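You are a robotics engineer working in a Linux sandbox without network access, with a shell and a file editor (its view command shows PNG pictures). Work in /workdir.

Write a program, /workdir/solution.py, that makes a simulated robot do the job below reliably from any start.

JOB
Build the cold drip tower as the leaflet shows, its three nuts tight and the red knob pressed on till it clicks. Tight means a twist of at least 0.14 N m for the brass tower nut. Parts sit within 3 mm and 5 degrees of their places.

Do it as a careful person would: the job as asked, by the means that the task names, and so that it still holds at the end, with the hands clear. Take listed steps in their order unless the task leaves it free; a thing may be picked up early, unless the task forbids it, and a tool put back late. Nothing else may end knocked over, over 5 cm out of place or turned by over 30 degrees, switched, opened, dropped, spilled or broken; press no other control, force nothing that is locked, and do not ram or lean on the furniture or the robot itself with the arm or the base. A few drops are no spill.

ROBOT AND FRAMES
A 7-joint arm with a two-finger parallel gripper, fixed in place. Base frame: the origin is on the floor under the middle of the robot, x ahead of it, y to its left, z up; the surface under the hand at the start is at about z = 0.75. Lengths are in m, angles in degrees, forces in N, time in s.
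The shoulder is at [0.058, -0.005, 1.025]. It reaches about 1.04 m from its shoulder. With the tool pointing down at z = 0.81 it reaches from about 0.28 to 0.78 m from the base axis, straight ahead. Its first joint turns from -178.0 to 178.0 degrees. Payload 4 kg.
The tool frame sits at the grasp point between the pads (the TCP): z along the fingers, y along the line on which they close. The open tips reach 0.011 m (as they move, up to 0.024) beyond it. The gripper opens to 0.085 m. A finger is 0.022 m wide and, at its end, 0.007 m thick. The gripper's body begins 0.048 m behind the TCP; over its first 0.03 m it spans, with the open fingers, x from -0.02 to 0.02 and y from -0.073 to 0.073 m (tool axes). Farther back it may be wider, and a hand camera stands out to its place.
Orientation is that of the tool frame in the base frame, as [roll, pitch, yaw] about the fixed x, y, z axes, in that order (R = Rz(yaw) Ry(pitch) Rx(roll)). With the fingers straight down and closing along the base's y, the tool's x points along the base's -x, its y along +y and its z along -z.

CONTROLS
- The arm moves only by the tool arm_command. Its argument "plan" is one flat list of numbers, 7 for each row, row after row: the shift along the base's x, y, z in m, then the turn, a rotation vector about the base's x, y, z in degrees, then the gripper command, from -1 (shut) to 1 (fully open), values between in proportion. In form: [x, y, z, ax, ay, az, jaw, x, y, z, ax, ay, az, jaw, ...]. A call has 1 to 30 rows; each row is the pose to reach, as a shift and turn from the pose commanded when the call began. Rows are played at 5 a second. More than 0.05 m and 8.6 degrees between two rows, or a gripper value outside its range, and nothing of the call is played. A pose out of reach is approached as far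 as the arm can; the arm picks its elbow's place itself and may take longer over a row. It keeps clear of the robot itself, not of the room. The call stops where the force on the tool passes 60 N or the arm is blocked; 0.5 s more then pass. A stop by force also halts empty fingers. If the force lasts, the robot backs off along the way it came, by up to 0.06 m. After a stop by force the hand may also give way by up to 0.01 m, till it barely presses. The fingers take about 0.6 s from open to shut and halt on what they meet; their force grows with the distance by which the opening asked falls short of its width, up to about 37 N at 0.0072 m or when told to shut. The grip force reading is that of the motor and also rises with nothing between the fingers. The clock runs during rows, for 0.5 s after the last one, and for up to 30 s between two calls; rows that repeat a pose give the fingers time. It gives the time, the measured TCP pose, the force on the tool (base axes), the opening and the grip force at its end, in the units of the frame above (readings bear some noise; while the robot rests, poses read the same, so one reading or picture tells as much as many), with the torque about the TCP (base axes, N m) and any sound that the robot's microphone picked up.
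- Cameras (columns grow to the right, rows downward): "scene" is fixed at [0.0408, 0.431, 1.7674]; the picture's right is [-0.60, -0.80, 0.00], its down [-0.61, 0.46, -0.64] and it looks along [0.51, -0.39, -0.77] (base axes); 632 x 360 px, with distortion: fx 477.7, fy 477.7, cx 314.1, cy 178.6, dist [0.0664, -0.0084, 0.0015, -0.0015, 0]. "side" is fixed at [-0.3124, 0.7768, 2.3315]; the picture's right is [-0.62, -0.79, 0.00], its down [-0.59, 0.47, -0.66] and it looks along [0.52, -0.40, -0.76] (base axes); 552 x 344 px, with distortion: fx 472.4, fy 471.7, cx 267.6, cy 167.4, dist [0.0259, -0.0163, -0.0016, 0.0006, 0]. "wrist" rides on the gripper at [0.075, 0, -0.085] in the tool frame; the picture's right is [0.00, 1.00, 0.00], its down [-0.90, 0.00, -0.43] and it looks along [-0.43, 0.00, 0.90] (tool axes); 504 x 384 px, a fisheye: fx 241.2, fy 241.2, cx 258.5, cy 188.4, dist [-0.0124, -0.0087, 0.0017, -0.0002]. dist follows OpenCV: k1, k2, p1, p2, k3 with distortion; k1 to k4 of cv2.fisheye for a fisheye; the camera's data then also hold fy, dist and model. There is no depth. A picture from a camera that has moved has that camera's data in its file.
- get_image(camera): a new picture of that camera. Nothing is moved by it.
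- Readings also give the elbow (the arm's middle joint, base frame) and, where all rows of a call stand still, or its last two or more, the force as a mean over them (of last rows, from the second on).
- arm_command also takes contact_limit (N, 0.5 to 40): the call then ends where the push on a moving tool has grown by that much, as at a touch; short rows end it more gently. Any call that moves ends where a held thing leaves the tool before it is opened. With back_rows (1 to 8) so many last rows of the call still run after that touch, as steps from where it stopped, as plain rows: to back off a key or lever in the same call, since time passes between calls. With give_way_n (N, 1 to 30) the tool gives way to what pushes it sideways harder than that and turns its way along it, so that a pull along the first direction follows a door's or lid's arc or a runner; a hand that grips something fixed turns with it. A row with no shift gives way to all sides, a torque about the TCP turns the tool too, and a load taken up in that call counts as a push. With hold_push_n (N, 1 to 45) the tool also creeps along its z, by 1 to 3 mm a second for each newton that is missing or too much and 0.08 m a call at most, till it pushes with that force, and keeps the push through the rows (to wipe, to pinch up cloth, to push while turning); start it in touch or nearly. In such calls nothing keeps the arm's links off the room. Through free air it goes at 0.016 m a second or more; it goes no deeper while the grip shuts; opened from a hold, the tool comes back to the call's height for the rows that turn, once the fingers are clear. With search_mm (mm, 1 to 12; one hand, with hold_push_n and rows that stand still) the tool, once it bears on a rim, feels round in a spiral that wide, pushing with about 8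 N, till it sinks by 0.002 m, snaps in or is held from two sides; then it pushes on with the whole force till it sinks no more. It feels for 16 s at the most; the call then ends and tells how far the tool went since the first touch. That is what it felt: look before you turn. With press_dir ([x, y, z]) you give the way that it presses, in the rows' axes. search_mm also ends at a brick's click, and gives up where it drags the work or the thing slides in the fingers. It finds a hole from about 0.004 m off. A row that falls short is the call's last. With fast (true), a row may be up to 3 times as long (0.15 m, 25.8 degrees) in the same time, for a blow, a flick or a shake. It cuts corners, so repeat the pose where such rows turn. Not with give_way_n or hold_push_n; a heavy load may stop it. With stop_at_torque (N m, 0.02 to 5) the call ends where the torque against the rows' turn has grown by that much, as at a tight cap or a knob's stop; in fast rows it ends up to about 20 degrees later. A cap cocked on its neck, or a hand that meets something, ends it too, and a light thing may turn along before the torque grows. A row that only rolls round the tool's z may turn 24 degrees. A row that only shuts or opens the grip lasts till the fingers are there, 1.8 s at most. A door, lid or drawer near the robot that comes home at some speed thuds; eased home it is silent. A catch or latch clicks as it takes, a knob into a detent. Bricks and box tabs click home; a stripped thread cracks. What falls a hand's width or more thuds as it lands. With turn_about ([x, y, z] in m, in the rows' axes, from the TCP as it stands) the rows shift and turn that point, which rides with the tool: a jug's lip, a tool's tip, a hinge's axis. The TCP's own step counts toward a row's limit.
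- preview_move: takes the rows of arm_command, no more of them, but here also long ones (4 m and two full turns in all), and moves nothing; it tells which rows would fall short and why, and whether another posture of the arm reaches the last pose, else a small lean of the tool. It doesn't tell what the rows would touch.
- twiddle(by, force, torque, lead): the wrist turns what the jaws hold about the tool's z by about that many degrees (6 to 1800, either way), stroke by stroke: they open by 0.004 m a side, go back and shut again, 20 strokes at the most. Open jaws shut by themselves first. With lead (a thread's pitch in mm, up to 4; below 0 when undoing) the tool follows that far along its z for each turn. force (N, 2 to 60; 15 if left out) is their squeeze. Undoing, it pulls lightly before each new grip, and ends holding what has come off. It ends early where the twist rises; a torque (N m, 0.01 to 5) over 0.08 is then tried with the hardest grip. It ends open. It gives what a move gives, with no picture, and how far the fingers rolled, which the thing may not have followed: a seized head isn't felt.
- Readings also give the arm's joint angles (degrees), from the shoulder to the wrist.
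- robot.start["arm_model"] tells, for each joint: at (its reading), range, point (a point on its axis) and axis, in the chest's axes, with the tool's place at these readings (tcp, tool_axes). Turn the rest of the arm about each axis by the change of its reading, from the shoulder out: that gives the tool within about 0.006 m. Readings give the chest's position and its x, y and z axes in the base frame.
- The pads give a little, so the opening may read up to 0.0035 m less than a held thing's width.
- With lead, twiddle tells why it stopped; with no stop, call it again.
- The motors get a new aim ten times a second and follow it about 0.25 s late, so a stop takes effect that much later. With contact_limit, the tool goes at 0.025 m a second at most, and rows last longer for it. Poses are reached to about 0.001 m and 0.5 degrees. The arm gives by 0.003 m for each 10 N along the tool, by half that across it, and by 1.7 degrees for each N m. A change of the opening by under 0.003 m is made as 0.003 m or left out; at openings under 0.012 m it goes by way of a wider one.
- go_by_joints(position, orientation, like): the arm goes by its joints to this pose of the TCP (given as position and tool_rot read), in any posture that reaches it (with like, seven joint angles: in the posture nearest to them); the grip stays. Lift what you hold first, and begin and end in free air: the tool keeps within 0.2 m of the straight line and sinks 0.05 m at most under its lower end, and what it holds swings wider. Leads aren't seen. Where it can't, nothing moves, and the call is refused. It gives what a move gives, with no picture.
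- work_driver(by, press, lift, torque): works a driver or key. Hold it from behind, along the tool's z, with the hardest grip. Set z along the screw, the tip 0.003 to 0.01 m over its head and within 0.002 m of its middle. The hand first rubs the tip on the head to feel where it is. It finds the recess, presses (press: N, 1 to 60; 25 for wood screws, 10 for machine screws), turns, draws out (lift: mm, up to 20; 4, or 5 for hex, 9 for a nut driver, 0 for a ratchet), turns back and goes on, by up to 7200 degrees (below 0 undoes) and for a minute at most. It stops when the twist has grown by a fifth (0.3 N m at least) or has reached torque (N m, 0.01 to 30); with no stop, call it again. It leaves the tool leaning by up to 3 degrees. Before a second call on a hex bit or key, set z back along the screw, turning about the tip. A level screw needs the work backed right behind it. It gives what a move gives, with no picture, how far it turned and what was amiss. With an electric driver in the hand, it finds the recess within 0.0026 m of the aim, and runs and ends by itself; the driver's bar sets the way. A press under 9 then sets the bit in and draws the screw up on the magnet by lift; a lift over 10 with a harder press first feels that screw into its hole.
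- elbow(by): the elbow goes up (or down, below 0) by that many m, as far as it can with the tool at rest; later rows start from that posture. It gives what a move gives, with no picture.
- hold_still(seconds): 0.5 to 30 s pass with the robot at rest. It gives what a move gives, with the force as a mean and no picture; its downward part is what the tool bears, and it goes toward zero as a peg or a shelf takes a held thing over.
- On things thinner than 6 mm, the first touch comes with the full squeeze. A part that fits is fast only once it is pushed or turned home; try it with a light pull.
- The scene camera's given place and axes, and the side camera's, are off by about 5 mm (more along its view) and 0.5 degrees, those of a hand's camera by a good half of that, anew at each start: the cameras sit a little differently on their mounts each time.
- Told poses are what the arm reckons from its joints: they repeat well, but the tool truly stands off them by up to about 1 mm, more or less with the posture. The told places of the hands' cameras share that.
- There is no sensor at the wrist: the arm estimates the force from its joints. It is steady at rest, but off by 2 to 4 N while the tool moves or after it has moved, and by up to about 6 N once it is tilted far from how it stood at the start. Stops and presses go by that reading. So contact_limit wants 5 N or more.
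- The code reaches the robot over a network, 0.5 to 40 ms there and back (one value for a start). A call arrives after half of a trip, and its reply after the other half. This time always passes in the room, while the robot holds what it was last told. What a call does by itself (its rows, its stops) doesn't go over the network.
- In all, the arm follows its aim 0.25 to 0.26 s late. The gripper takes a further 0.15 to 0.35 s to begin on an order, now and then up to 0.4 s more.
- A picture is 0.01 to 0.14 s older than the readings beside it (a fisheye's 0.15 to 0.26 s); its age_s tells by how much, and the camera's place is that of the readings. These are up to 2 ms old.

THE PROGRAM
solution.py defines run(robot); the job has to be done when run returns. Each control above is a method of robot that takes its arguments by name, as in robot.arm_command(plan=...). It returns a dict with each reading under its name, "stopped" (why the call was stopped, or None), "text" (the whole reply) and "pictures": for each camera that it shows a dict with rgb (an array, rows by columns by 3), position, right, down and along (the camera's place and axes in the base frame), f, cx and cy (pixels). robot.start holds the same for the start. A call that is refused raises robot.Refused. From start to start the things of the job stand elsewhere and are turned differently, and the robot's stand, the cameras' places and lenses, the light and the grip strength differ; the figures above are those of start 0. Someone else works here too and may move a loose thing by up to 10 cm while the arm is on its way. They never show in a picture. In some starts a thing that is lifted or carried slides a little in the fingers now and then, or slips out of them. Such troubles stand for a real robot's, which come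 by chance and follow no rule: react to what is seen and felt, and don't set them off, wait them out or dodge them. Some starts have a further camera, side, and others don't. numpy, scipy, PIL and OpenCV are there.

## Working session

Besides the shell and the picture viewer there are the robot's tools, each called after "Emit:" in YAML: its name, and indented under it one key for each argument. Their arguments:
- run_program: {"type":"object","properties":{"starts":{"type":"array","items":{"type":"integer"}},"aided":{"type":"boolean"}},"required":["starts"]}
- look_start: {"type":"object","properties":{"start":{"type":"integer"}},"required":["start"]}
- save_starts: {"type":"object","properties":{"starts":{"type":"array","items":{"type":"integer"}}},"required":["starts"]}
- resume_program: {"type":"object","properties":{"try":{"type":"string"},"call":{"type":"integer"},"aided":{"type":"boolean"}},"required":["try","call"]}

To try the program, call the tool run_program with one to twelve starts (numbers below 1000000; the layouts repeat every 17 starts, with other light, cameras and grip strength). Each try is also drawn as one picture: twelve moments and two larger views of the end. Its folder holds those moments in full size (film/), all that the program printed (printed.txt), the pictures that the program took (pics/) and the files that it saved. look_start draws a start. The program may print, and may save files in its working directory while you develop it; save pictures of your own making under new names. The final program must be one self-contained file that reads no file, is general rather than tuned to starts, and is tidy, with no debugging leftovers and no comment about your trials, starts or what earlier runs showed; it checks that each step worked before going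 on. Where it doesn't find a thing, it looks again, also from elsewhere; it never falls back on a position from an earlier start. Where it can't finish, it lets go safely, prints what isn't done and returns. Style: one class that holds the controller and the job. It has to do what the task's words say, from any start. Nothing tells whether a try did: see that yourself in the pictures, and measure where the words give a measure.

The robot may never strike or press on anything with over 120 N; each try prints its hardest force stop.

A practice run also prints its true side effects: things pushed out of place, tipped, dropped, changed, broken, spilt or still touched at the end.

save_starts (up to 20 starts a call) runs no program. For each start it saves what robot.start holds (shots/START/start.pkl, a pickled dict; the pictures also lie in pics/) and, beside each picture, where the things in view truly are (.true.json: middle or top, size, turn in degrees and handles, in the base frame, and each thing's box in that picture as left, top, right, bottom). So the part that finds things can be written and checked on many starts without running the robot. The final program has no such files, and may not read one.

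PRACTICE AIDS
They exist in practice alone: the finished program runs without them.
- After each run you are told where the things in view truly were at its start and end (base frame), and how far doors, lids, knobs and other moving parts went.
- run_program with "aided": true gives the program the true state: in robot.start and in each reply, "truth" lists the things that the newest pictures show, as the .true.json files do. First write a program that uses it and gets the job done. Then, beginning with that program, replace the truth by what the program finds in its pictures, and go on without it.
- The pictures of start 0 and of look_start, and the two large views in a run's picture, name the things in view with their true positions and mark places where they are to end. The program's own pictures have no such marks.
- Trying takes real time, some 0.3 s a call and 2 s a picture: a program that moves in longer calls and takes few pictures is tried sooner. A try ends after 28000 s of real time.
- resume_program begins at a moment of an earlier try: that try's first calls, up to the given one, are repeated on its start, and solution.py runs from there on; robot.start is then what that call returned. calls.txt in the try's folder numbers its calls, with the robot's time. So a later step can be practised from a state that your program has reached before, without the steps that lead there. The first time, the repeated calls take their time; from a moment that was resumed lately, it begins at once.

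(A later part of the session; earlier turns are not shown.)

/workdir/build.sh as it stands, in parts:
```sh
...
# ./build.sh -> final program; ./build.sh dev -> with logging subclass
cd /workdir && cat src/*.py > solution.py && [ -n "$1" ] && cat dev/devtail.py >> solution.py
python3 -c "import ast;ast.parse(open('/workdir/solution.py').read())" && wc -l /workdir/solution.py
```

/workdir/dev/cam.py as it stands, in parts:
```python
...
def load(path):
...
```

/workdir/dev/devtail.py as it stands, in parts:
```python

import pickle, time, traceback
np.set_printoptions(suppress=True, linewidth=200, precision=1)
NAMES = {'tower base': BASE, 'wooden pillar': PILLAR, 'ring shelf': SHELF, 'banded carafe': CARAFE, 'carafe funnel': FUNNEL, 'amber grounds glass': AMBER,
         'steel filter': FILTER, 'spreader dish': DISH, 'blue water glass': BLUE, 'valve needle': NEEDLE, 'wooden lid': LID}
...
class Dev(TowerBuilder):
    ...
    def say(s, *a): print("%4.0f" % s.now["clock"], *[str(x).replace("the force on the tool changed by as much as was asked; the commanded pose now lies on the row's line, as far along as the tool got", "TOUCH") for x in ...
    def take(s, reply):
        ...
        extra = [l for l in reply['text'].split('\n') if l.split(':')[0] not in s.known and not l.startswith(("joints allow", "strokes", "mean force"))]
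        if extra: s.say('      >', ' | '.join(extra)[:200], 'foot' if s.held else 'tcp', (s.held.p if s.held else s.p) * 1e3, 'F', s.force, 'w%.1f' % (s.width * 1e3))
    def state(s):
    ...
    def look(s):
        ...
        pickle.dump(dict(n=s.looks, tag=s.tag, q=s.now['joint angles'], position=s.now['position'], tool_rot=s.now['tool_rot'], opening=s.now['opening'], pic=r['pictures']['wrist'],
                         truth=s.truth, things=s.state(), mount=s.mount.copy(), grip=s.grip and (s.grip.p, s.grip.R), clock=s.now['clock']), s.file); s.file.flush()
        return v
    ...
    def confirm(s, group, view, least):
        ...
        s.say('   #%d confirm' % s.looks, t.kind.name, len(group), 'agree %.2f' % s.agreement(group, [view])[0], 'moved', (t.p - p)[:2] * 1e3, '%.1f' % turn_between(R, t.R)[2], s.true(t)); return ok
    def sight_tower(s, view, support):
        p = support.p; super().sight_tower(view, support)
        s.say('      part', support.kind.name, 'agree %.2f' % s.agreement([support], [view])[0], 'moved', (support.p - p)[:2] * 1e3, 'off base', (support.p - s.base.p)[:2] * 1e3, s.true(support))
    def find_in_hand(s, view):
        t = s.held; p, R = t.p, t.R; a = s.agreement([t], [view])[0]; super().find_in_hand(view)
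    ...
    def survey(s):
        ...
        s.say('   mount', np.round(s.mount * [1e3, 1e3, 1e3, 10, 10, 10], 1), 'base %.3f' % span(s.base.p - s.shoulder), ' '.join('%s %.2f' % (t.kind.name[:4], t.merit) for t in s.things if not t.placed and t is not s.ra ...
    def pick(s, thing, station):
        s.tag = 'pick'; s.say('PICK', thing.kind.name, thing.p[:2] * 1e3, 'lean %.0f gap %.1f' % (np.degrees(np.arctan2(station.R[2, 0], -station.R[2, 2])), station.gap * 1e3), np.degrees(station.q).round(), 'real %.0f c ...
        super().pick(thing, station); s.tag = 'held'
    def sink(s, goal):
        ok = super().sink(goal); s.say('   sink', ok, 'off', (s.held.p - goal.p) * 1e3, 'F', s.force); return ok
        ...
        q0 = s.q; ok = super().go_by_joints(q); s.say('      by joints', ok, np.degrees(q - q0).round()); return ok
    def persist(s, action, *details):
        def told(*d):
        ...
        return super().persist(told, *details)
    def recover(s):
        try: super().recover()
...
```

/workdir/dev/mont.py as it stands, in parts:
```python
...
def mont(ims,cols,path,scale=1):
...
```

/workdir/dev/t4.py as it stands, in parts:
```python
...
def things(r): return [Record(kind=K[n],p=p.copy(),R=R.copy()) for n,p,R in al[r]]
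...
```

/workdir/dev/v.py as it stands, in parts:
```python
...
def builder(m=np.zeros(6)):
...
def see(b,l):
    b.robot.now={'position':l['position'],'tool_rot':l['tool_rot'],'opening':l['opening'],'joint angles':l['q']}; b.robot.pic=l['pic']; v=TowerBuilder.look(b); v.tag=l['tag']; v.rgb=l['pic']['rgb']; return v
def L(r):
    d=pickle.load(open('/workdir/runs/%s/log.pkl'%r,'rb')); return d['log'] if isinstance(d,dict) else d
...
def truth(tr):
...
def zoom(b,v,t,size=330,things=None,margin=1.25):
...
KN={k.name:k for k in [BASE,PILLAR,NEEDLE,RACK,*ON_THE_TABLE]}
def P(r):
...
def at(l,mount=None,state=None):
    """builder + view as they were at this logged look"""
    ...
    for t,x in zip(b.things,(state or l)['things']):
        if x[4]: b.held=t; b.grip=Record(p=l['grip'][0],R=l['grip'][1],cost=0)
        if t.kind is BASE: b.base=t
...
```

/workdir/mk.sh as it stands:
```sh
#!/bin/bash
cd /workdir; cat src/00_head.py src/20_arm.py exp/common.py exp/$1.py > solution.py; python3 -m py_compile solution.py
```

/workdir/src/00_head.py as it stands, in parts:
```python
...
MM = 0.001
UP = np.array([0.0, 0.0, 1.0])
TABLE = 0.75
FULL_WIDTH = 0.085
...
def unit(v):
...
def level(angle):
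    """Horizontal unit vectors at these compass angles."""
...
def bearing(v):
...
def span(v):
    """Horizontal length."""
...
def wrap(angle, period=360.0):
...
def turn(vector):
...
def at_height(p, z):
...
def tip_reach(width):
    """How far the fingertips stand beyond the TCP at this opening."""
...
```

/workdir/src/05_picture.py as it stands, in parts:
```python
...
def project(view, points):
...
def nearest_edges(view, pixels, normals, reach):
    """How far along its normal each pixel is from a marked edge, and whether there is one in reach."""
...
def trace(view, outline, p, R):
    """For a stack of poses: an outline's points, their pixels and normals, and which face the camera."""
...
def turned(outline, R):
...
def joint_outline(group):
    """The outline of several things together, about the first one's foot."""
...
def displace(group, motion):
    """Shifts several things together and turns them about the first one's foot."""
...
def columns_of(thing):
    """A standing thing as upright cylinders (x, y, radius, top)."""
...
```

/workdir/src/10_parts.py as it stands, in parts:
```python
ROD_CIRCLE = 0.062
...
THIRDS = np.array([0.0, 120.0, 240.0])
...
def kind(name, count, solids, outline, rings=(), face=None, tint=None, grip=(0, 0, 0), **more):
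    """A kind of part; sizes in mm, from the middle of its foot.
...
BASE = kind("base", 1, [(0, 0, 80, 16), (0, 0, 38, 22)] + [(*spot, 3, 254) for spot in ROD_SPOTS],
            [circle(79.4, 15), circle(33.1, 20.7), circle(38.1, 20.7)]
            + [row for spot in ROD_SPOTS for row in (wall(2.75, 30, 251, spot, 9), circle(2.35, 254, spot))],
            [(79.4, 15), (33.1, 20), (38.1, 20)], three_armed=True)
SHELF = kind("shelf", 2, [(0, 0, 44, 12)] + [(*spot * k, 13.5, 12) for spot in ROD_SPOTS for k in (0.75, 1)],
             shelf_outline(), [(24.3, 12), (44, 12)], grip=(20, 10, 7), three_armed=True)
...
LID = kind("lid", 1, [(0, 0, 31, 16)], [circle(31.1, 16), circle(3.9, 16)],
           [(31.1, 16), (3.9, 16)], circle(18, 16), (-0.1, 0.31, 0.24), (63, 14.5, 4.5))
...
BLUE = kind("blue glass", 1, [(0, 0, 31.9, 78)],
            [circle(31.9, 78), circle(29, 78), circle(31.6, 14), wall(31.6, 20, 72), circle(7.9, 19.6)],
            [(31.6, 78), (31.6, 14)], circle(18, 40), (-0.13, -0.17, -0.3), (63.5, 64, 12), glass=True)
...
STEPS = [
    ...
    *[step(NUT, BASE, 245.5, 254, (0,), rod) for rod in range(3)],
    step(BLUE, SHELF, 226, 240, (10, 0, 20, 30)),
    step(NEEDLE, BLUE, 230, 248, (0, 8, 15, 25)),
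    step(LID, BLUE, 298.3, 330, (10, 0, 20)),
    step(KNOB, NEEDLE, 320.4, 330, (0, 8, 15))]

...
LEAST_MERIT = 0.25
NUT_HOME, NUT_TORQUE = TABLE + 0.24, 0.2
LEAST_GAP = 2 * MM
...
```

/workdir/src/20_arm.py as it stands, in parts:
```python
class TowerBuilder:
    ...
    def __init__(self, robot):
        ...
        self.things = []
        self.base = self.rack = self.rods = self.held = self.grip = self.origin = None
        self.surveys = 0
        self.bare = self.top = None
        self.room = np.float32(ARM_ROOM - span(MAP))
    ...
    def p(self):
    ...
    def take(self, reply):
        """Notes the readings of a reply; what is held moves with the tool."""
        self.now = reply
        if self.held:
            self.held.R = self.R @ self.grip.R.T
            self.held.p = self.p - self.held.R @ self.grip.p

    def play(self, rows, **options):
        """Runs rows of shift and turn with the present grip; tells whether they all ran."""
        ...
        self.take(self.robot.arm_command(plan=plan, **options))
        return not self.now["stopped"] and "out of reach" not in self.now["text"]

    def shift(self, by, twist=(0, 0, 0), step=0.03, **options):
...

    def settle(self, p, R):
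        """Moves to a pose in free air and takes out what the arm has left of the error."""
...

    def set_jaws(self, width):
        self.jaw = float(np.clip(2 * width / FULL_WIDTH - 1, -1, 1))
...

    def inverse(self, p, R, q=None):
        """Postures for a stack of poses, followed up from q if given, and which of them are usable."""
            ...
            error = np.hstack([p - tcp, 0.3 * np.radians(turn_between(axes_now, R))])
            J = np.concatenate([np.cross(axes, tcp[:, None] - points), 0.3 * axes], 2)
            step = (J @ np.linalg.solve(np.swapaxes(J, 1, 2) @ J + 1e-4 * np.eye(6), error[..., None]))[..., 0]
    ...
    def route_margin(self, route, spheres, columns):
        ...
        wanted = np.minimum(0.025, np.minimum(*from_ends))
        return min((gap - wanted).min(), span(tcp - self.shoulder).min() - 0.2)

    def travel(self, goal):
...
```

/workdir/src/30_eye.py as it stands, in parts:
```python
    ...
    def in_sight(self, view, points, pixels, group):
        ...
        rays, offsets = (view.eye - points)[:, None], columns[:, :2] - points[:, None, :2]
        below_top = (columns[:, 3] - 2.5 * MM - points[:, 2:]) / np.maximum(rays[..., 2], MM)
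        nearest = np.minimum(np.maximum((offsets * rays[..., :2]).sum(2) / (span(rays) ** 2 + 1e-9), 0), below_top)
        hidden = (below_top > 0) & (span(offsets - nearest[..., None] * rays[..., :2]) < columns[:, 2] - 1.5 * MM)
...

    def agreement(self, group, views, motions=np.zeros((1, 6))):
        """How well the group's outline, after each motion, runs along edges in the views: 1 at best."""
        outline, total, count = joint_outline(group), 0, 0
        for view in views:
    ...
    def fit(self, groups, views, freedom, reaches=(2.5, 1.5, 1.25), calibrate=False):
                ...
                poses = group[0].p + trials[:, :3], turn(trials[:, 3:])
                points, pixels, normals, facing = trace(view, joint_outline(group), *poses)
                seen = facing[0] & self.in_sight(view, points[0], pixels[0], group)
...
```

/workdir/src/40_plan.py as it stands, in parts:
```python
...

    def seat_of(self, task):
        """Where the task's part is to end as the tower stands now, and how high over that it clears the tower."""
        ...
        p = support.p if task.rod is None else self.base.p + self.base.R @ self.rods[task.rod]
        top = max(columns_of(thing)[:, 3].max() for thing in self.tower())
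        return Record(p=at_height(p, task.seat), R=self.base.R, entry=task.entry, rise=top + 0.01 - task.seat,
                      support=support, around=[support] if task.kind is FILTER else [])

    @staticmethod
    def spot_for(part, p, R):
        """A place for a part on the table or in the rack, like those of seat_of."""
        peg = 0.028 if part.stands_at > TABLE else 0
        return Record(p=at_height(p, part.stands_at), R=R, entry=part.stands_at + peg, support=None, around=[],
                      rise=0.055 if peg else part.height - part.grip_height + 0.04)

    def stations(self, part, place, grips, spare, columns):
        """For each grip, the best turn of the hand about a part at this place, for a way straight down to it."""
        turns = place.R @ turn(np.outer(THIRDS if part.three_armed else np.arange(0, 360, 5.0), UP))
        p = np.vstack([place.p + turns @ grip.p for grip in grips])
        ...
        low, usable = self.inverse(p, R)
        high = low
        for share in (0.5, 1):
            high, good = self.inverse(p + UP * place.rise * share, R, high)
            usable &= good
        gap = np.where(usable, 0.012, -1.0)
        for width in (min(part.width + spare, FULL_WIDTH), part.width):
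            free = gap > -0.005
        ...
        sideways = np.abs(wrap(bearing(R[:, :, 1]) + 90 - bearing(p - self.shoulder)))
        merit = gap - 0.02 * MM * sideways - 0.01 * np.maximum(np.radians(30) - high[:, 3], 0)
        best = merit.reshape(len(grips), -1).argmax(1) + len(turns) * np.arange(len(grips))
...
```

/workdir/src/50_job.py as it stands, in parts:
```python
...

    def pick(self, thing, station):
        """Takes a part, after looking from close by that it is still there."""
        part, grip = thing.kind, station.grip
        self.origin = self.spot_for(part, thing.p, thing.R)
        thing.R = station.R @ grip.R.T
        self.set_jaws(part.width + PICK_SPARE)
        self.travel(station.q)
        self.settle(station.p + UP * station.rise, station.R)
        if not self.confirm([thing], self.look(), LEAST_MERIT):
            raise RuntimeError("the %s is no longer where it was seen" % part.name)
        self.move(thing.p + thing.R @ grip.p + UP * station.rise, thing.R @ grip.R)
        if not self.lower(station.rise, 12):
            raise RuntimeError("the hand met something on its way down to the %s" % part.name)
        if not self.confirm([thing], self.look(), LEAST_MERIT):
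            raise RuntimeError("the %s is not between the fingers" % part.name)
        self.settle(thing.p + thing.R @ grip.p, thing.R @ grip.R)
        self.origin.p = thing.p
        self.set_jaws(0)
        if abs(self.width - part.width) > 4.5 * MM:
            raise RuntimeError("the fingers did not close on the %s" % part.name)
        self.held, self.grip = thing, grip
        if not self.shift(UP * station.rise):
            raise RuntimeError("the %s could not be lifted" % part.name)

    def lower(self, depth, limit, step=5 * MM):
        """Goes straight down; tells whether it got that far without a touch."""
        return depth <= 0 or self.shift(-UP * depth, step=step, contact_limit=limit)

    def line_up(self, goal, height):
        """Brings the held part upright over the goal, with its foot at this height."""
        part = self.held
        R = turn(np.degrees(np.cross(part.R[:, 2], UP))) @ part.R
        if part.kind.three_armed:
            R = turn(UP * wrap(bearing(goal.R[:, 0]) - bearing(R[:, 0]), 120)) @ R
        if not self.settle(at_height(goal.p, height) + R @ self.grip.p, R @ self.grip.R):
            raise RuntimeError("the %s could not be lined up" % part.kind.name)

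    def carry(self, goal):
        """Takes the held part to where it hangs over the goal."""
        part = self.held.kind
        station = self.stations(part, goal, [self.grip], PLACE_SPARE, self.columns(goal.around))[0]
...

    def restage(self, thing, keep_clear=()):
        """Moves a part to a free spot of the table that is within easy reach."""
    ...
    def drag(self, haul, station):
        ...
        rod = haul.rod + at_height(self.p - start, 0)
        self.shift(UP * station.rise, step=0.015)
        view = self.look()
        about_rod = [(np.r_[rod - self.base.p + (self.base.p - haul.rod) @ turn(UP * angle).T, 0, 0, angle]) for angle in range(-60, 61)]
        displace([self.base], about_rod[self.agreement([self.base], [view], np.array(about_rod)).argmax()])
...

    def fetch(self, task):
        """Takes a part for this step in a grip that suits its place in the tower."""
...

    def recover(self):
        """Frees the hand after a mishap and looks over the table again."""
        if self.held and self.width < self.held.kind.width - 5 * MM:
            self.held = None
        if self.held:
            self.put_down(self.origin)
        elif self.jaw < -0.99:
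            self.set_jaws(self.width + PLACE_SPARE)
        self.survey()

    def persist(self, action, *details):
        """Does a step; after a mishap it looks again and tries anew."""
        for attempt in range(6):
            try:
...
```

View /workdir/tmp/m.png

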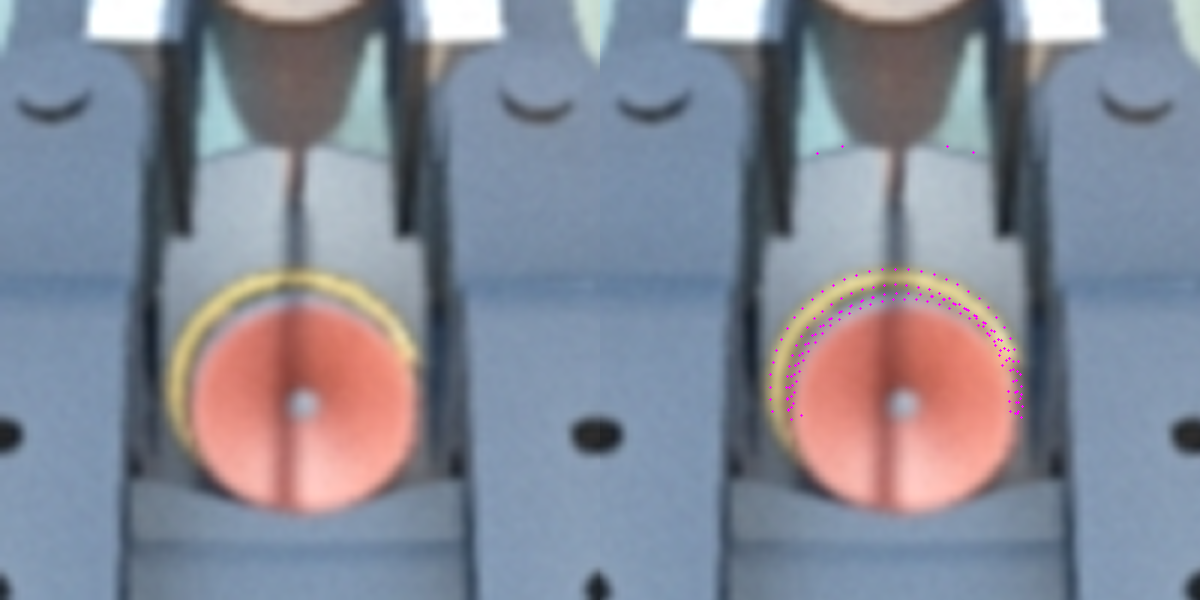

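```bash
cd /workdir/dev && grep -A3 "PICK nut" ../runs/022_start1/dev.txt | head -3;  grep "confirm nut" ../runs/022_start1/dev.txt | head -4; awk '$2>338 && $2<353' ../runs/022_start1/calls.txt | tr '\n' ';'; cat > t12.py <<'EOF'
from v import *
for r in sys.argv[1:]:
  G=P(r); s=''
  for n,l in G.items():
    h=[x for x in l['things'] if x[4]]
    if h:
        t=Record(kind=KN[h[0][0]],p=h[0][1],R=h[0][2]); c=[(x,u) for x in l['truth'] for u in truth([x]) if u.kind is t.kind]
        if c:
            x,u=min(c,key=lambda c:np.linalg.norm(c[1].p-t.p)); mid=t.p+t.R[:,2]*t.kind.height/2; e=np.r_[u.p[:2],x['centre'][2]]-mid
            s+='#%d %s %s t%d; '%(n,t.kind.name[:5],(e*1e3).round(1),x['tilt'])
  print(r,s)
EOF
python3 t12.py 022_start1 022_start8; cat > t11.py <<'EOF'
from v import *
G=P('022_start1'); print(G[36]['q'],G[36]['tool_rot'],G[37]['q']); ims=[]
n=[n for n,l in G.items() if l['tag']=='pick' and sum(x[3] for x in l['things'])==14][:2]; print(n)
for k in n:
    b,v=at(G[k]); t=min(b.loose(NUT),key=lambda t:span(t.p-b.p)); ims.append(zoom(b,v,t,384,margin=4))
ims+=[G[36]['pic']['rgb']]
mont(ims,3,'/workdir/tmp/m.png')
EOF
python3 t11.py
```

```text
 813 PICK nut [ 328.7 -306.7] lean 0 gap 12.0 [-49.  32.  -0. 112.   0.  37.  -1.] real 1050 call 544
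 815       > mean force: [-0.73, 3.49, -1.84] | stops so far: 2, the hardest at 81 N tcp [ 433.2 -434.7 1043.6] F [-0.6  3.7 -2. ] w36.5
 819       > stops so far: 2, the hardest at 81 N tcp [ 329.1 -306.6  821. ] F [-0.1  1.2  1.8] w36.5
 822    #75 confirm nut 1 agree 0.71 moved [-1.   0.4] 0.0 
 826    #76 confirm nut 1 agree 0.00 moved [0. 0.] 0.0 
 887    #91 confirm nut 1 agree 0.72 moved [ 0.1 -1.1] -0.0 
 891    #92 confirm nut 1 agree 0.00 moved [0. 0.] 0.0 
214 338.7 s arm_command;215 339.4 s arm_command;216 340.2 s arm_command;217 341.2 s hold_still;218 341.2 s get_image;219 342.2 s arm_command;220 343.0 s arm_command;221 343.7 s arm_command;222 345.1 s arm_command;223 345.7 s arm_command;224 352.0 s arm_command;022_start1 #20 caraf [0.4 1.5 0.2] t0; #24 funne [0.2 0.3 0.6] t1; #28 pilla [0.6 0.2 0.5] t0; #32 pilla [ 0.6 -0.1  0.6] t0; #36 pilla [0.1 0.5 0.6] t0; #37 pilla [-2.4  5.3  3.1] t12; #41 shelf [ 1.3  0.2 -0.3] t0; #45 amber [-0.3 -0.3 -0.1] t0; #49 filte [0.3 0.7 0.6] t1; #53 filte [-0.3  0.3 -2.9] t0; #57 dish [-0.3  0.3 -0.7] t0; #61 pilla [ 1.  -1.2  0.2] t1; #65 pilla [0.  0.6 0.4] t0; #69 pilla [0.3 0.8 0.4] t0; #73 shelf [-1.1  3.2 -0.9] t1; 
022_start8 #20 caraf [-0.4 -0.1 -0.7] t0; #24 funne [ 0.1  0.4 -0.2] t1; #28 pilla [ 0.3  0.4 -0.9] t0; #29 pilla [-0.2  0.1  4. ] t1; #33 pilla [ 0.7  0.5 -1.1] t0; #37 pilla [-0.5  0.1  0.8] t1; #41 shelf [0.8 0.1 0.8] t0; #45 amber [ 1.2 -0.5 -0.8] t0; #64 filte [0.1 0.2 0.4] t1; #68 dish [ 0.3  0.3 -0.3] t0; #72 pilla [0.1 0.2 0.1] t0; #76 pilla [0.2 0.4 0.3] t0; #80 pilla [ 0.4  0.5 -0.1] t0; #84 shelf [ 1.5 -0.  -1. ] t0; #100 blue  [ 0.  -0.2 -0.9] t0; #104 needl [-1.4  0.5 -0.1] t0; 
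[-23.4, 0.1, 23.5, 123.6, -1.9, -1.8, 1.7] [-179.9, -58.1, -47.2] [38.5, 5.7, 102.2, 118.1, -21.7, 11.6, 22.7]
[75, 76]
```

View /workdir/tmp/m.png

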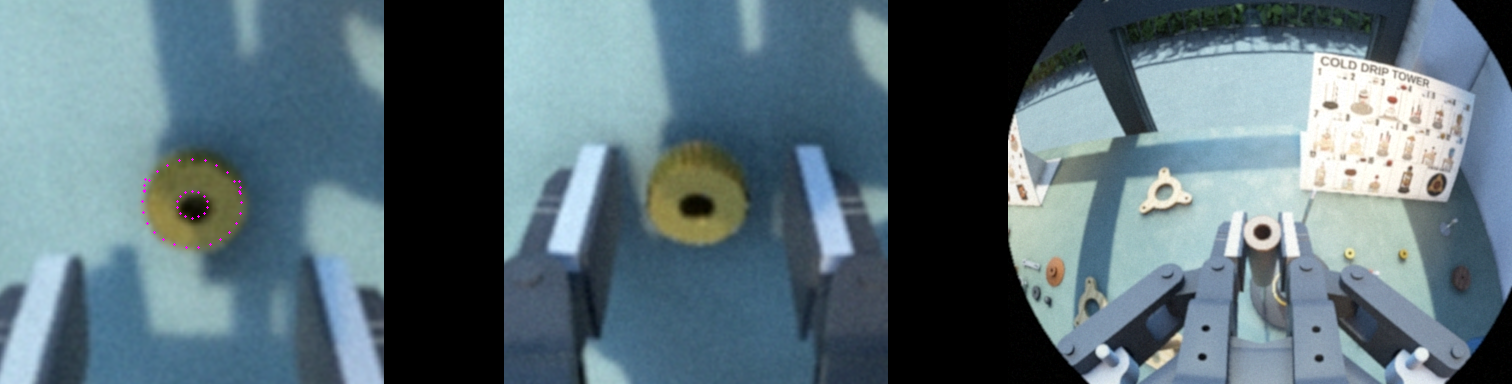

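```bash
cd /workdir
cd dev && cat > t13.py <<'EOF'
from v import *
b=builder()
def sig(q):
    tcp,_,pts,ax=b.forward(q); J=np.concatenate([np.cross(ax,tcp[:,None]-pts),.3*ax],2); return np.linalg.svd(J,compute_uv=False)[:,-1]
for r in ('022_start1','022_start8'):
    G=P(r); q=np.radians([l['q'] for l in G.values()]); s=sig(q); o=np.argsort(s)[:9]
    for i in o: print(r,i+1,G[i+1]['tag'],'%.3f'%s[i],np.degrees(q[i]).round())
    print(np.percentile(s,[10,50,90])*1e3)
for l in L('019_start0')[:18]:
    if 'over' in l['tag'] or 'down' in l['tag']: print(l['tag'],'%.3f'%sig(np.radians([l['q']]))[0],np.round(l['q']))
EOF
python3 t13.py
```

```text
022_start1 36 held 0.003 [-23.   0.  24. 124.  -2.  -2.   2.]
022_start1 32 held 0.016 [-29.   2.  24. 122. -86. -10.  78.]
022_start1 37 held 0.026 [ 38.   6. 102. 118. -22.  12.  23.]
022_start1 33 after 0.030 [-35.   9.  17. 128. -38. -17.  28.]
022_start1 28 held 0.042 [-68.  14. -17. 102.  -6.  13.  13.]
022_start1 29 after 0.045 [-72.  20. -21. 110.  -4.  -1.  12.]
022_start1 130 survey 0.048 [ -6.  -2. -63. 103.  -4.  63.   5.]
022_start1 59 pick 0.048 [-34.  15.  -0. 124.  -6.  16.   8.]
022_start1 38 after 0.052 [ 20.  19.  63. 136. -24. -26.  -1.]
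[ 65.18  87.3  115.34]
022_start8 29 held 0.027 [-22.  10. -17. 110. -40.  10.  49.]
022_start8 34 after 0.031 [-77.  17. -58. 128.  65. -17. -35.]
022_start8 28 held 0.033 [-17.  10. -11. 107. -33.  15.  40.]
022_start8 82 pick 0.041 [16. 72. -9. 24.  4. 70. 17.]
022_start8 30 after 0.041 [-48.  23. -52. 116. -48.  -9.  63.]
022_start8 38 after 0.042 [-64.  13. -49. 130.  81. -28. -46.]
022_start8 33 held 0.043 [ -96.   36. -101.  121.   74.   16.  -42.]
022_start8 83 pick 0.049 [16. 73. -8. 30.  4. 63. 18.]
022_start8 37 held 0.059 [-68.   4. -50. 121. 104. -35. -77.]
[ 61.99  96.98 115.66]
pillar hover 0.065 [ 64.  33.  16. 139. -62. -46.   4.]
pillar over 0.066 [  30.   53.   29.   41. -144.  -90.   90.]
pillar down 0.086 [  33.   68.   29.   59. -147.  -69.   67.]
pillar hover 0.072 [  1.  33.  -3. 140.  51. -52.  -5.]
pillar over 0.006 [-10.   5.  -0. 118.  74.  -4. -72.]
pillar down 0.096 [ 11.  45.  29. 136.  17. -58. -24.]
pillar hover 0.075 [ 51.  32.   1. 140. -36. -52.   5.]
pillar over 0.006 [ 21.   4.  18. 120. -56.  -2.  54.]
pillar down 0.096 [ -9.  43. -18. 135. -11. -56.  14.]
```

```bash
cd /workdir && python3 - <<'EOF'
def sub(f,a,b):
    s=open(f).read(); assert s.count(a)==1,(f,a,s.count(a)); open(f,'w').write(s.replace(a,b))
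def between(f,a,b,new):
    s=open(f).read(); i=s.index(a); j=s.index(b,i) if b else len(s); open(f,'w').write(s[:i]+new+s[j:])
f='src/10_parts.py'
sub(f,'step(BLUE, SHELF, 226, 240,','step(BLUE, SHELF, 220, 240,')
sub(f,'step(NEEDLE, BLUE, 230, 248,','step(NEEDLE, BLUE, 224, 240,')
sub(f,'step(LID, BLUE, 298.3, 330,','step(LID, BLUE, 292.3, 298,')
sub(f,'step(KNOB, NEEDLE, 320.4, 330,','step(KNOB, NEEDLE, 314.4, 324,')
sub(f,'NUT_HOME, NUT_TORQUE = TABLE + 0.24, 0.2','NUT_HOME, NUT_TORQUE, NUT_PITCH = TABLE + 0.24, 0.2, 1.0\nKNOB_HOME = TABLE + 0.3096\nLEAST_AGILITY = 0.035')
f='src/20_arm.py'
sub(f,'''self.held = self.grip = self.origin = None
        self.surveys = 0
''','''self.held = self.grip = self.traced = None
        self.surveys, self.sounds = 0, ""
''')
sub(f,'''        self.now = reply
        if self.held:
            self.held.R = self.R @ self.grip.R.T
            self.held.p = self.p - self.held.R @ self.grip.p
''','''        self.now = reply
        self.sounds += str(reply.get("heard", ""))
        if self.held:
            self.held.R = self.R @ self.grip.R.T
            self.held.p = self.p - self.held.R @ self.grip.p
''')
sub(f,'''        return not self.now["stopped"] and "out of reach" not in self.now["text"]
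''','''        why = self.now["stopped"] or ""
        if "passed its limit" in why or "left the tool" in why:
            raise RuntimeError(why)
        return not why and "out of reach" not in self.now["text"]
''')
between(f,'    def settle(','    def set_jaws(','')
sub(f,'''    def inverse(self''','''    @staticmethod
    def jacobian(tcp, points, axes):
        return np.concatenate([np.cross(axes, tcp[:, None] - points), 0.3 * axes], 2)

    def agility(self, q):
        """How far a stack of postures is from those in which the tool cannot go every way."""
        tcp, _, points, axes = self.forward(q)
        return np.linalg.svd(self.jacobian(tcp, points, axes), compute_uv=False)[:, -1]

    def inverse(self''')
sub(f,'J = np.concatenate([np.cross(axes, tcp[:, None] - points), 0.3 * axes], 2)','J = self.jacobian(tcp, points, axes)')
sub(f,'''        return min((gap - wanted).min(), span(tcp - self.shoulder).min() - 0.2)
''','''        agility = self.agility(path)
        stiff = agility.min() - min(LEAST_AGILITY, *agility[[0, -1]]) * 0.7
        return min((gap - wanted).min(), span(tcp - self.shoulder).min() - 0.2, 0.3 * stiff)
''')
f='src/30_eye.py'
sub(f,'''        below_top = (columns[:, 3] - 2.5 * MM - points[:, 2:]) / np.maximum(rays[..., 2], MM)
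''','''        below_top = np.minimum((columns[:, 3] - 2.5 * MM - points[:, 2:]) / np.maximum(rays[..., 2], MM), 1)
''')
sub(f,'''    def agreement(self''','''    def outline_of(self, group):
        return turned(self.traced, self.held.R) if group[0] is self.held else joint_outline(group)

    def agreement(self''')
sub(f,'outline, total, count = joint_outline(group), 0, 0','outline, total, count = self.outline_of(group), 0, 0')
sub(f,'trace(view, joint_outline(group), *poses)','trace(view, self.outline_of(group), *poses)')
between(f,'    def find_in_hand(',None,'''    def note_grip(self):
        self.grip = Record(p=(self.p - self.held.p) @ self.held.R, R=self.held.R.T @ self.R, cost=0)

    def trace_load(self, view):
        """Notes the edges of the part that has just been gripped, exactly where they show."""
        part = self.held
        outline = turned(part.kind.outline, part.R)
        points, pixels, normals, facing = (v[0] for v in trace(view, outline, part.p[None], np.eye(3)[None]))
        gap, weight = nearest_edges(view, pixels, normals, 1.5)
        side = 0.1 * MM * unit(np.cross(outline[:, 3:6], points - view.eye))
        points = points + side * (gap / ((project(view, points + side) - pixels) * normals).sum(1))[:, None]
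        clear = facing & (weight > 0.3) & self.in_sight(view, points, pixels, [part])
        self.traced = np.hstack([(points - part.p) @ part.R, part.kind.outline[:, 3:6], 0 * outline[:, 6:]])[clear]

    def find_in_hand(self, view):
        """Measures how the held part sits in the fingers, where it may have slid or turned."""
        part, (x, y, z) = self.held, self.R.T
        pads = self.p + z * (tip_reach(self.width) - part.kind.grip_depth / 2)

        def swing(axis, degrees):
            return np.r_[np.cross(axis * np.radians(degrees), part.p - pads), axis * degrees]

        across, down = np.r_[np.cross(y, part.R[:, 2]) * MM, 0, 0, 0], np.r_[-part.R[:, 2] * MM, 0, 0, 0]
        freedom = [0.3 * across, 0.5 * down, np.r_[0.2 * MM * y, 0, 0, 0], swing(y, 0.5)]
        freedom += [swing(z, 1), swing(x, 0.3)] * part.kind.three_armed
        self.fit([[part]], [view], np.array(freedom))
        self.note_grip()
''')
f='src/40_plan.py'
sub(f,'''        top = max(columns_of(thing)[:, 3].max() for thing in self.tower())
        return Record(p=at_height(p, task.seat), R=self.base.R, entry=task.entry, rise=top + 0.01 - task.seat,
''','''        return Record(p=at_height(p, task.seat), R=self.base.R, entry=task.entry, rise=self.tower_top() + 0.012 - task.seat,
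''')
sub(f,'''    def seat_of(self''','''    def tower_top(self):
        return max(columns_of(thing)[:, 3].max() for thing in self.tower())

    def seat_of(self''')
sub(f,'''        high = low
        for share in (0.5, 1):
            high, good = self.inverse(p + UP * place.rise * share, R, high)
            usable &= good
        gap = np.where(usable, 0.012, -1.0)
''','''        high, agility = low, self.agility(low)
        for height in np.linspace(0, place.rise, int(place.rise / 0.06) + 2)[1:]:
            high, good = self.inverse(p + UP * height, R, high)
            usable, agility = usable & good, np.minimum(agility, self.agility(high))
        gap = np.where(usable & (agility > 0.7 * LEAST_AGILITY), 0.012, -1.0)
''')
sub(f,'merit = gap - 0.02 * MM * sideways - 0.01 * np.maximum(np.radians(30) - high[:, 3], 0)','merit = gap - 0.02 * MM * sideways - 0.2 * np.maximum(1.6 * LEAST_AGILITY - agility, 0)')
f='src/50_job.py'
between(f,'    def pick(','    def restage(','''    def pick(self, thing, station):
        """Takes a part, after looking from close by that it is still there."""
        part, grip = thing.kind, station.grip
        thing.home = self.spot_for(part, thing.p, thing.R)
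        thing.R = station.R @ grip.R.T
        self.set_jaws(part.width + PICK_SPARE)
        self.travel(station.q)
        self.move(station.p + UP * station.rise, station.R)
        if not self.confirm([thing], self.look(), LEAST_MERIT):
            raise RuntimeError("the %s is no longer where it was seen" % part.name)
        p, R = thing.p + thing.R @ grip.p, thing.R @ grip.R
        self.move(p + UP * (station.rise - 0.01), R)
        self.ease_to(p + UP * 4 * MM)
        if not self.confirm([thing], self.look(), LEAST_MERIT):
            raise RuntimeError("the %s is not between the fingers" % part.name)
        self.move(thing.p + thing.R @ grip.p, thing.R @ grip.R)
        self.set_jaws(0)
        if abs(self.width - part.width) > 4.5 * MM:
            raise RuntimeError("the fingers did not close on the %s" % part.name)
        view = self.look()
        self.fit([[thing]], [view], ON_TABLE / [2, 2, 1, 1, 1, 1])
        thing.home.p, self.held = thing.p, thing
        self.note_grip()
        self.trace_load(view)
        if not self.shift(UP * station.rise):
            raise RuntimeError("the %s could not be lifted" % part.name)

    def ease_to(self, p):
        """Goes to a place that should be free, slowly enough to stop at a touch."""
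        if not any(self.move(p, step=5 * MM, contact_limit=10) for _ in range(2)):
            raise RuntimeError("the hand met something on its way")

    def line_up(self, goal, height):
        """Brings the held part upright over the goal, with its foot at this height."""
        part = self.held
        R = turn(np.degrees(np.cross(part.R[:, 2], UP))) @ part.R
        if part.kind.three_armed:
            R = turn(UP * wrap(bearing(goal.R[:, 0]) - bearing(R[:, 0]), 120)) @ R
        if not self.move(at_height(goal.p, height) + R @ self.grip.p, R @ self.grip.R):
            raise RuntimeError("the %s could not be lined up" % part.kind.name)

    def carry(self, goal):
        """Takes the held part to where it hangs over the goal."""
        part = self.held.kind
        station = self.stations(part, goal, [self.grip], PLACE_SPARE, self.columns(goal.around))[0]
        if station.gap < -MM:
            raise RuntimeError("the %s sits badly in the fingers" % part.name)
        self.travel(station.q)
        self.line_up(goal, goal.p[2] + goal.rise)

    def descend(self, goal, line, lowest):
        """Lowers the held part along an upright line till it touches or is this low; slowly where a touch is likely."""
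        part, rows = self.held, []
        z = part.p[2]
        while z > lowest and len(rows) < 30:
            likely = z < goal.p[2] + 0.012 or abs(z - goal.entry) < 0.008 or goal.rise < 0.05
            z -= 2 * MM if likely else 5 * MM
            rows.append([*at_height(line, max(z, lowest)) - part.p, 0, 0, 0])
        if rows:
            self.play(rows, contact_limit=7)

    def sink(self, goal):
        """Lowers the held part to its place by touch, feeling for the hole where it bears on a rim.

        Tells whether it got there."""
        part, line, searches = self.held, goal.p, 0
        slack = np.clip((goal.entry - goal.p[2]) / 2, 2 * MM, 6 * MM)
        self.descend(goal, line, goal.entry + 5 * MM)
        while True:
            before = part.p[2]
            self.descend(goal, line, goal.p[2] - 4 * MM)
            self.check_hold()
            stuck = before - part.p[2] < 1.5 * MM
            if part.p[2] < goal.p[2] + (slack if stuck else 1.5 * MM):
                return True
            if stuck:
                if searches == 2:
                    return False
                searches += 1
                self.play([np.zeros(6)] * 5, hold_push_n=8, search_mm=4, press_dir=[0, 0, -1])
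                if span(part.p - goal.p) > 7 * MM:
                    return False
                line = part.p + (goal.p - part.p) * min(1, 1.2 * MM / (span(goal.p - part.p) + 1e-9))

    def check_hold(self):
        if self.width < self.held.kind.width - 5 * MM:
            raise RuntimeError("the %s has left the fingers" % self.held.kind.name)

    def let_go(self, goal):
        """Opens the fingers a little and draws them up and clear."""
        part, self.held = self.held, None
        part.p, part.R = goal.p, turn(np.degrees(np.cross(part.R[:, 2], UP))) @ part.R
        self.set_jaws(part.kind.width + PLACE_SPARE + MM)
        clear = max(goal.p[2] + goal.rise, part.p[2] + part.kind.height + 0.02)
        if not self.shift(UP * (clear + tip_reach(self.width) + 0.005 - self.p[2]), step=0.015):
            raise RuntimeError("the hand could not leave the %s" % part.kind.name)
        return part

    def put_down(self, spot):
        self.carry(spot)
        self.find_in_hand(self.look())
        self.line_up(spot, spot.p[2] + spot.rise - 4 * MM)
        if not self.sink(spot):
            raise RuntimeError("the %s could not be put down" % self.held.kind.name)
        thing = self.let_go(spot)
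        if not self.confirm([thing], self.look(), LEAST_MERIT):
            raise RuntimeError("the %s does not stand where it was put" % thing.kind.name)

''')
sub(f,'''        self.settle(station.p + UP * station.rise, station.R)
        if not self.confirm([self.base], self.look(), LEAST_MERIT):
            raise RuntimeError("the base is no longer where it was seen")
        if not self.lower(station.rise, 12):
            raise RuntimeError("the hand met something on its way down the rod")
''','''        self.move(station.p + UP * station.rise, station.R)
        if self.agreement([self.base], [self.look()])[0] < LEAST_MERIT / 2:
            raise RuntimeError("the base is no longer where it was seen")
        self.ease_to(station.p)
''')
between(f,'''        view = self.look()
        about_rod''','    def fetch(','''        swings = np.array([[*rod - self.base.p + turn(UP * angle) @ (self.base.p - haul.rod), 0, 0, angle]
                           for angle in range(-70, 71)])
        view = self.look_down_on(rod + self.base.p - haul.rod)
        displace([self.base], swings[self.agreement([self.base], [view], swings).argmax()])
        if not self.confirm([self.base], view, LEAST_MERIT):
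            raise RuntimeError("the base is not where it was dragged")

''')
sub(f,'''        self.shift(UP * station.rise, step=0.015)
''','''        self.shift(UP * station.rise, step=0.015)
''')
between(f,'    def sight_tower(','    def recover(','''    def look_down_on(self, spot):
        """A view of the tower from above, with nothing of the hand before it."""
        heading = bearing(spot - self.shoulder)
        views = self.tour([(at_height(spot - 0.06 * level(heading), self.tower_top() + 0.06), heading, 0)])
        return views[0] if views else self.look()

    def sight_tower(self, view, support):
        """Follows the tower, and the part in it that matters now, as far as they show past the hand's load."""
        if self.agreement(self.tower(), [view])[0] < LEAST_MERIT / 2:
            raise RuntimeError("the tower is no longer where it was seen")
        self.fit([self.tower()], [view], ON_TABLE / 6, (1.5, 1.25))
        self.fit([[support]], [view], ON_TABLE / 12, (1.25,))

    def install(self, task):
        """Sets the held part into the tower."""
        self.carry(self.seat_of(task))
        for _ in range(3):
            view = self.look()
            self.sight_tower(view, self.seat_of(task).support)
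            self.find_in_hand(view)
            goal, self.sounds = self.seat_of(task), ""
            self.line_up(goal, goal.p[2] + goal.rise - 3 * MM)
            if self.sink(goal):
                break
            self.shift(UP * (goal.p[2] + goal.rise - self.held.p[2]), step=0.01)
        else:
            raise RuntimeError("the %s does not go into its place" % task.kind.name)
        if task.kind is NUT:
            self.tighten()
            goal.p[2] = NUT_HOME
        if task.kind is KNOB:
            self.press_on()
            goal.p[2] = KNOB_HOME
        self.held.placed = True
        self.inspect(self.let_go(goal))

    def inspect(self, part):
        """Looks that a part sits in its place, and notes how the tower stands now."""
        view = self.look_down_on(self.base.p)
        if not self.confirm(self.tower(), view, LEAST_MERIT / 2):
            raise RuntimeError("the tower is no longer where it was seen")
        self.fit([[part]], [view], ON_TABLE / 3)

    def tighten(self):
        for _ in range(6):
            self.take(self.robot.twiddle(by=1800, force=20, torque=NUT_TORQUE, lead=NUT_PITCH))
            if self.now["stopped"]:
                break
        self.jaw = 2 * self.width / FULL_WIDTH - 1
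        if "torque asked for" not in (self.now["stopped"] or ""):
            raise RuntimeError("the nut did not get tight")

    def press_on(self):
        for force in (15, 25, 35, 45):
            if not self.sounds:
                self.play([np.zeros(6)] * 10, hold_push_n=force, press_dir=[0, 0, -1])
        if not self.sounds:
            raise RuntimeError("the knob did not click")

    def rise_clear(self):
        """Lifts the hand and its load straight up over what stands right by it."""
        spheres, columns = self.load_shape(), self.columns()
        lowest = (self.p[2] + spheres[:, :3] @ self.R[2] - spheres[:, 3]).min()
        beside = span(columns[:, :2] - self.p[:2]) < columns[:, 2] + 0.05
        self.shift(UP * max(columns[beside, 3].max(initial=TABLE) + 0.015 - lowest, 0), step=0.012)

''')
between(f,'    def recover(','    def persist(','''    def recover(self):
        """Frees the hand after a mishap and looks over the table again."""
        self.rest()
        if self.held and self.width < self.held.kind.width - 5 * MM:
            self.held = None
        if not self.held and self.jaw < -0.99:
            self.set_jaws(self.width + PLACE_SPARE)
        self.rise_clear()
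        if self.held:
            self.put_down(self.held.home)
        self.survey()

''')
f='dev/devtail.py'
sub(f,'''        if extra: s.say''','''        extra = [l for l in extra if not l.startswith('stops so far')]
        if 'heard' in reply['text']: extra.append(repr(reply.get('heard')))
        if extra: s.say''')
sub(f,'''' | '.join(extra)[:200]''','''' | '.join(extra).replace('; the commanded pose is now the measured one', '')[:260]''')
sub(f,'''        super().pick(thing, station); s.tag = 'held'
''','''        super().pick(thing, station); s.tag = 'held'; s.say('      gripped', s.true(thing.home and Record(kind=thing.kind, p=thing.home.p, R=thing.R)), 'traced', len(s.traced), 'grip-plan', (s.grip.p - station.grip.p) * 1e3)
        s.tag = 'lifted'; v = s.look(); s.tag = 'held'; s.say('      #%d lifted agree %.2f' % (s.looks, s.agreement([thing], [v])[0]), s.true(thing))
    def inspect(s, part):
        p = part.p - s.base.p; s.tag = 'inspect'; super().inspect(part); s.say('      part', part.kind.name, 'agree %.2f' % s.agreement([part], [s.view])[0], 'moved', (part.p - s.base.p - p)[:2] * 1e3, s.true(part))
    def descend(s, goal, line, lowest):
        super().descend(goal, line, lowest)
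        if not s.now['stopped']: s.say('      down to', (s.held.p - goal.p) * 1e3)
    def tighten(s):
        if FULL: super().tighten()
''')
sub(f,'''        return v
    def true''','''        s.view = v; return v
    def true''')
sub(f,'''grip=s.grip and (s.grip.p, s.grip.R),''','''grip=s.grip and (s.grip.p, s.grip.R), traced=s.traced,''')
sub(f,'''        s.say('      part', support.kind.name, 'agree''','''        s.say('   #%d sight agree %.2f' % (s.looks, s.agreement(s.tower(), [view])[0]), support.kind.name, 'agree''')
sub(f,'import pickle, time, traceback\n','import pickle, time, traceback\nFULL = False\n')
sub('dev/v.py',"b.grip=Record(p=l['grip'][0],R=l['grip'][1],cost=0)","b.grip=Record(p=l['grip'][0],R=l['grip'][1],cost=0); b.traced=l.get('traced')")
EOF
cat > dev/t7.py <<'EOF'
from v import *
for r in (.42,.47,.52,.56,.58):
  for yaw in (0,30,60,90):
    b=builder(); b.room[:]=1; b.base=Record(kind=BASE,p=np.array([b.shoulder[0]+r,0,TABLE]),R=turn(UP*yaw),placed=True); b.things=[b.base]; b.now=dict(b.now); b.now['joint angles']=[0,10,0,90,0,60,0]
    b.rods=ROD_CIRCLE*level(THIRDS[np.argsort(-b.rod_distances())]); row=[]
    for task in STEPS:
        g=b.seat_of(task); G=grips_for(task.kind,task.leans,task.offsets); S=b.stations(task.kind,g,G,PLACE_SPARE,b.columns(g.around)); s=max(S,key=lambda s:s.merit-s.grip.cost)
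        row.append('%2d/%2d/%d'%(max(s.gap*1e3,-9),round(np.degrees(np.arctan2(s.R[2,0],-s.R[2,2]))),b.agility(s.q[None])[0]*100)); b.things.append(Record(kind=task.kind,p=g.p,R=g.R,placed=True))
    print(r,'%2d'%yaw,' '.join(row),flush=True)
EOF
cd dev; python3 t7.py; cd ..; ./build.sh dev
```

```text
0.42  0  8/-5/12  9/-5/13  5/58/12  5/58/11  5/58/11  2/ 0/12 12/ 0/12 12/ 0/12 12/ 0/13  5/25/10  5/25/9  5/25/9 12/15/11  7/ 0/11  7/ 0/13  7/ 0/13 12/10/13 12/ 0/11 12/10/13  6/ 0/12
0.42 30  8/-5/12  9/-5/13  5/58/12  5/58/10  5/58/12  2/ 0/12 12/ 0/12 12/ 0/12 12/ 0/13  5/25/10  5/25/9  5/25/10 12/15/10  7/ 0/11  7/ 0/12  7/ 0/14 12/10/13 12/ 0/11 12/10/13  6/ 0/12
0.42 60  8/-5/12  9/-5/12  5/58/8  5/58/9  5/58/13  2/ 0/13 12/ 0/12 12/ 0/12 12/ 0/13  5/25/9  5/25/9  5/25/10 12/15/10  7/ 0/12  7/ 0/12  7/ 0/14 12/10/13 12/ 0/11 12/10/13  6/ 0/12
0.42 90  8/-5/12  9/-5/13  5/58/12  5/58/10  5/58/12  2/ 0/12 12/ 0/12 12/ 0/12 12/ 0/13  5/25/10  5/25/9  5/25/10 12/15/10  7/ 0/11  7/ 0/12  7/ 0/14 12/10/13 12/ 0/11 12/10/13  6/ 0/12
0.47  0  8/-5/11  9/-5/11  5/58/11  5/58/10  5/58/9  2/ 0/11 12/ 0/11 12/ 0/11 12/ 0/12  5/25/11  5/25/9  5/25/9 12/15/11  7/ 0/10  7/ 0/12  7/ 0/12 12/10/12 12/ 0/9 12/10/11  6/ 0/11
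0.47 30  8/-5/11  9/-5/11  5/58/11  5/58/8  5/58/10  2/ 0/11 12/ 0/11 12/ 0/11 12/ 0/12  5/25/10  5/25/10  5/25/9 12/15/11  7/ 0/10  7/ 0/11  7/ 0/13 12/10/12 12/ 0/9 12/10/11  6/ 0/11
0.47 60  8/-5/11  9/-5/11  5/58/6  5/58/6  5/58/11  2/ 0/12 12/ 0/11 12/ 0/11 12/ 0/12  5/25/10  5/25/10  5/25/9 12/15/11  7/ 0/11  7/ 0/10  7/ 0/13 12/10/12 12/ 0/9 12/10/11  6/ 0/11
0.47 90  8/-5/11  9/-5/11  5/58/11  5/58/8  5/58/10  2/ 0/11 12/ 0/11 12/ 0/11 12/ 0/12  5/25/10  5/25/10  5/25/9 12/15/11  7/ 0/10  7/ 0/11  7/ 0/13 12/10/12 12/ 0/9 12/10/11  6/ 0/11
0.52  0  8/-5/9  9/-5/10  5/58/9  5/58/6  5/58/6  2/ 0/9 12/ 0/9 12/ 0/9 12/ 0/10  5/25/10  5/25/10  5/25/10 12/15/11  7/ 0/8  7/ 0/11  7/ 0/11 12/10/10 12/ 0/7 12/10/10  6/ 0/9
0.52 30  8/-5/9  9/-5/10  5/58/11  5/58/6  5/58/8  2/ 0/10 12/ 0/9 12/ 0/9 12/ 0/10  5/25/10  5/25/10  5/25/9 12/15/11  7/ 0/8  7/ 0/10  7/ 0/11 12/10/10 12/ 0/7 12/10/10  6/ 0/9
0.52 60  8/-5/9  9/-5/10  5/58/6  5/58/6  5/58/9  2/ 0/10 12/ 0/10 12/ 0/9 12/ 0/10  5/25/11  5/25/11  5/25/9 12/15/11  7/ 0/9  7/ 0/9  7/ 0/12 12/10/10 12/ 0/7 12/10/10  6/ 0/9
0.52 90  8/-5/9  9/-5/10  5/58/11  5/58/6  5/58/8  2/ 0/10 12/ 0/9 12/ 0/9 12/ 0/10  5/25/10  5/25/10  5/25/9 12/15/11  7/ 0/8  7/ 0/10  7/ 0/11 12/10/10 12/ 0/7 12/10/10  6/ 0/9
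0.56  0  8/-5/8  9/-5/8  5/58/7  5/58/6  5/58/6  2/ 0/8 12/ 0/8 12/ 0/8 12/ 0/9  5/25/9  5/25/11  5/25/11 12/15/10  7/ 0/5  7/ 0/10  7/ 0/10 12/10/9 12/ 8/7 12/10/9  6/ 0/7
0.56 30  8/-5/7  9/-5/8  5/58/10  5/58/6  5/58/6  2/ 0/8 12/ 0/8 12/ 0/8 12/ 0/9  5/25/10  5/25/11  5/25/10 12/15/11  7/ 0/6  7/ 0/8  7/ 0/10 12/10/9 12/ 8/7 12/10/9  6/ 0/7
0.56 60  8/-5/7  9/-5/8  5/58/7  5/58/7  5/58/6  2/ 0/9 12/ 0/8 12/ 0/8 12/ 0/9  5/25/10  5/25/10  5/25/10 12/15/11  7/ 0/7  7/ 0/7  7/ 0/11 12/10/9 12/ 8/7 12/10/9  6/ 0/7
0.56 90  8/-5/7  9/-5/8  5/58/10  5/58/6  5/58/6  2/ 0/8 12/ 0/8 12/ 0/8 12/ 0/9  5/25/10  5/25/11  5/25/10 12/15/11  7/ 0/6  7/ 0/8  7/ 0/10 12/10/9 12/ 8/7 12/10/9  6/ 0/7
0.58  0  8/-5/7  9/-5/7  5/58/6  5/58/6  5/58/6  2/ 0/7 12/ 0/7 12/ 0/7 12/ 0/8  5/25/9  5/25/11  5/25/11 12/15/10  7/ 0/3  7/ 0/9  7/ 0/9 12/10/9 12/ 8/6 12/10/8  6/ 0/6
0.58 30  8/-5/6  9/-5/7  5/58/10  5/58/6  5/58/6  2/ 0/7 12/ 0/7 12/ 0/7 12/ 0/8  5/25/9  5/25/10  5/25/11 12/15/10  7/ 0/4  7/ 0/8  7/ 0/10 12/10/9 12/ 8/6 12/10/8  6/ 0/6
0.58 60  8/-5/6  9/-5/7  5/58/7  5/58/7  5/58/6  2/ 0/8 12/ 0/7 12/ 0/7 12/ 0/8  5/25/10  5/25/10  5/25/10 12/15/10  7/ 0/6  7/ 0/6  7/ 0/10 12/10/9 12/ 8/6 12/10/8  6/ 0/6
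0.58 90  8/-5/6  9/-5/7  5/58/10  5/58/6  5/58/6  2/ 0/7 12/ 0/7 12/ 0/7 12/ 0/8  5/25/9  5/25/10  5/25/11 12/15/10  7/ 0/4  7/ 0/8  7/ 0/10 12/10/9 12/ 8/6 12/10/8  6/ 0/6
1352 /workdir/solution.py
```

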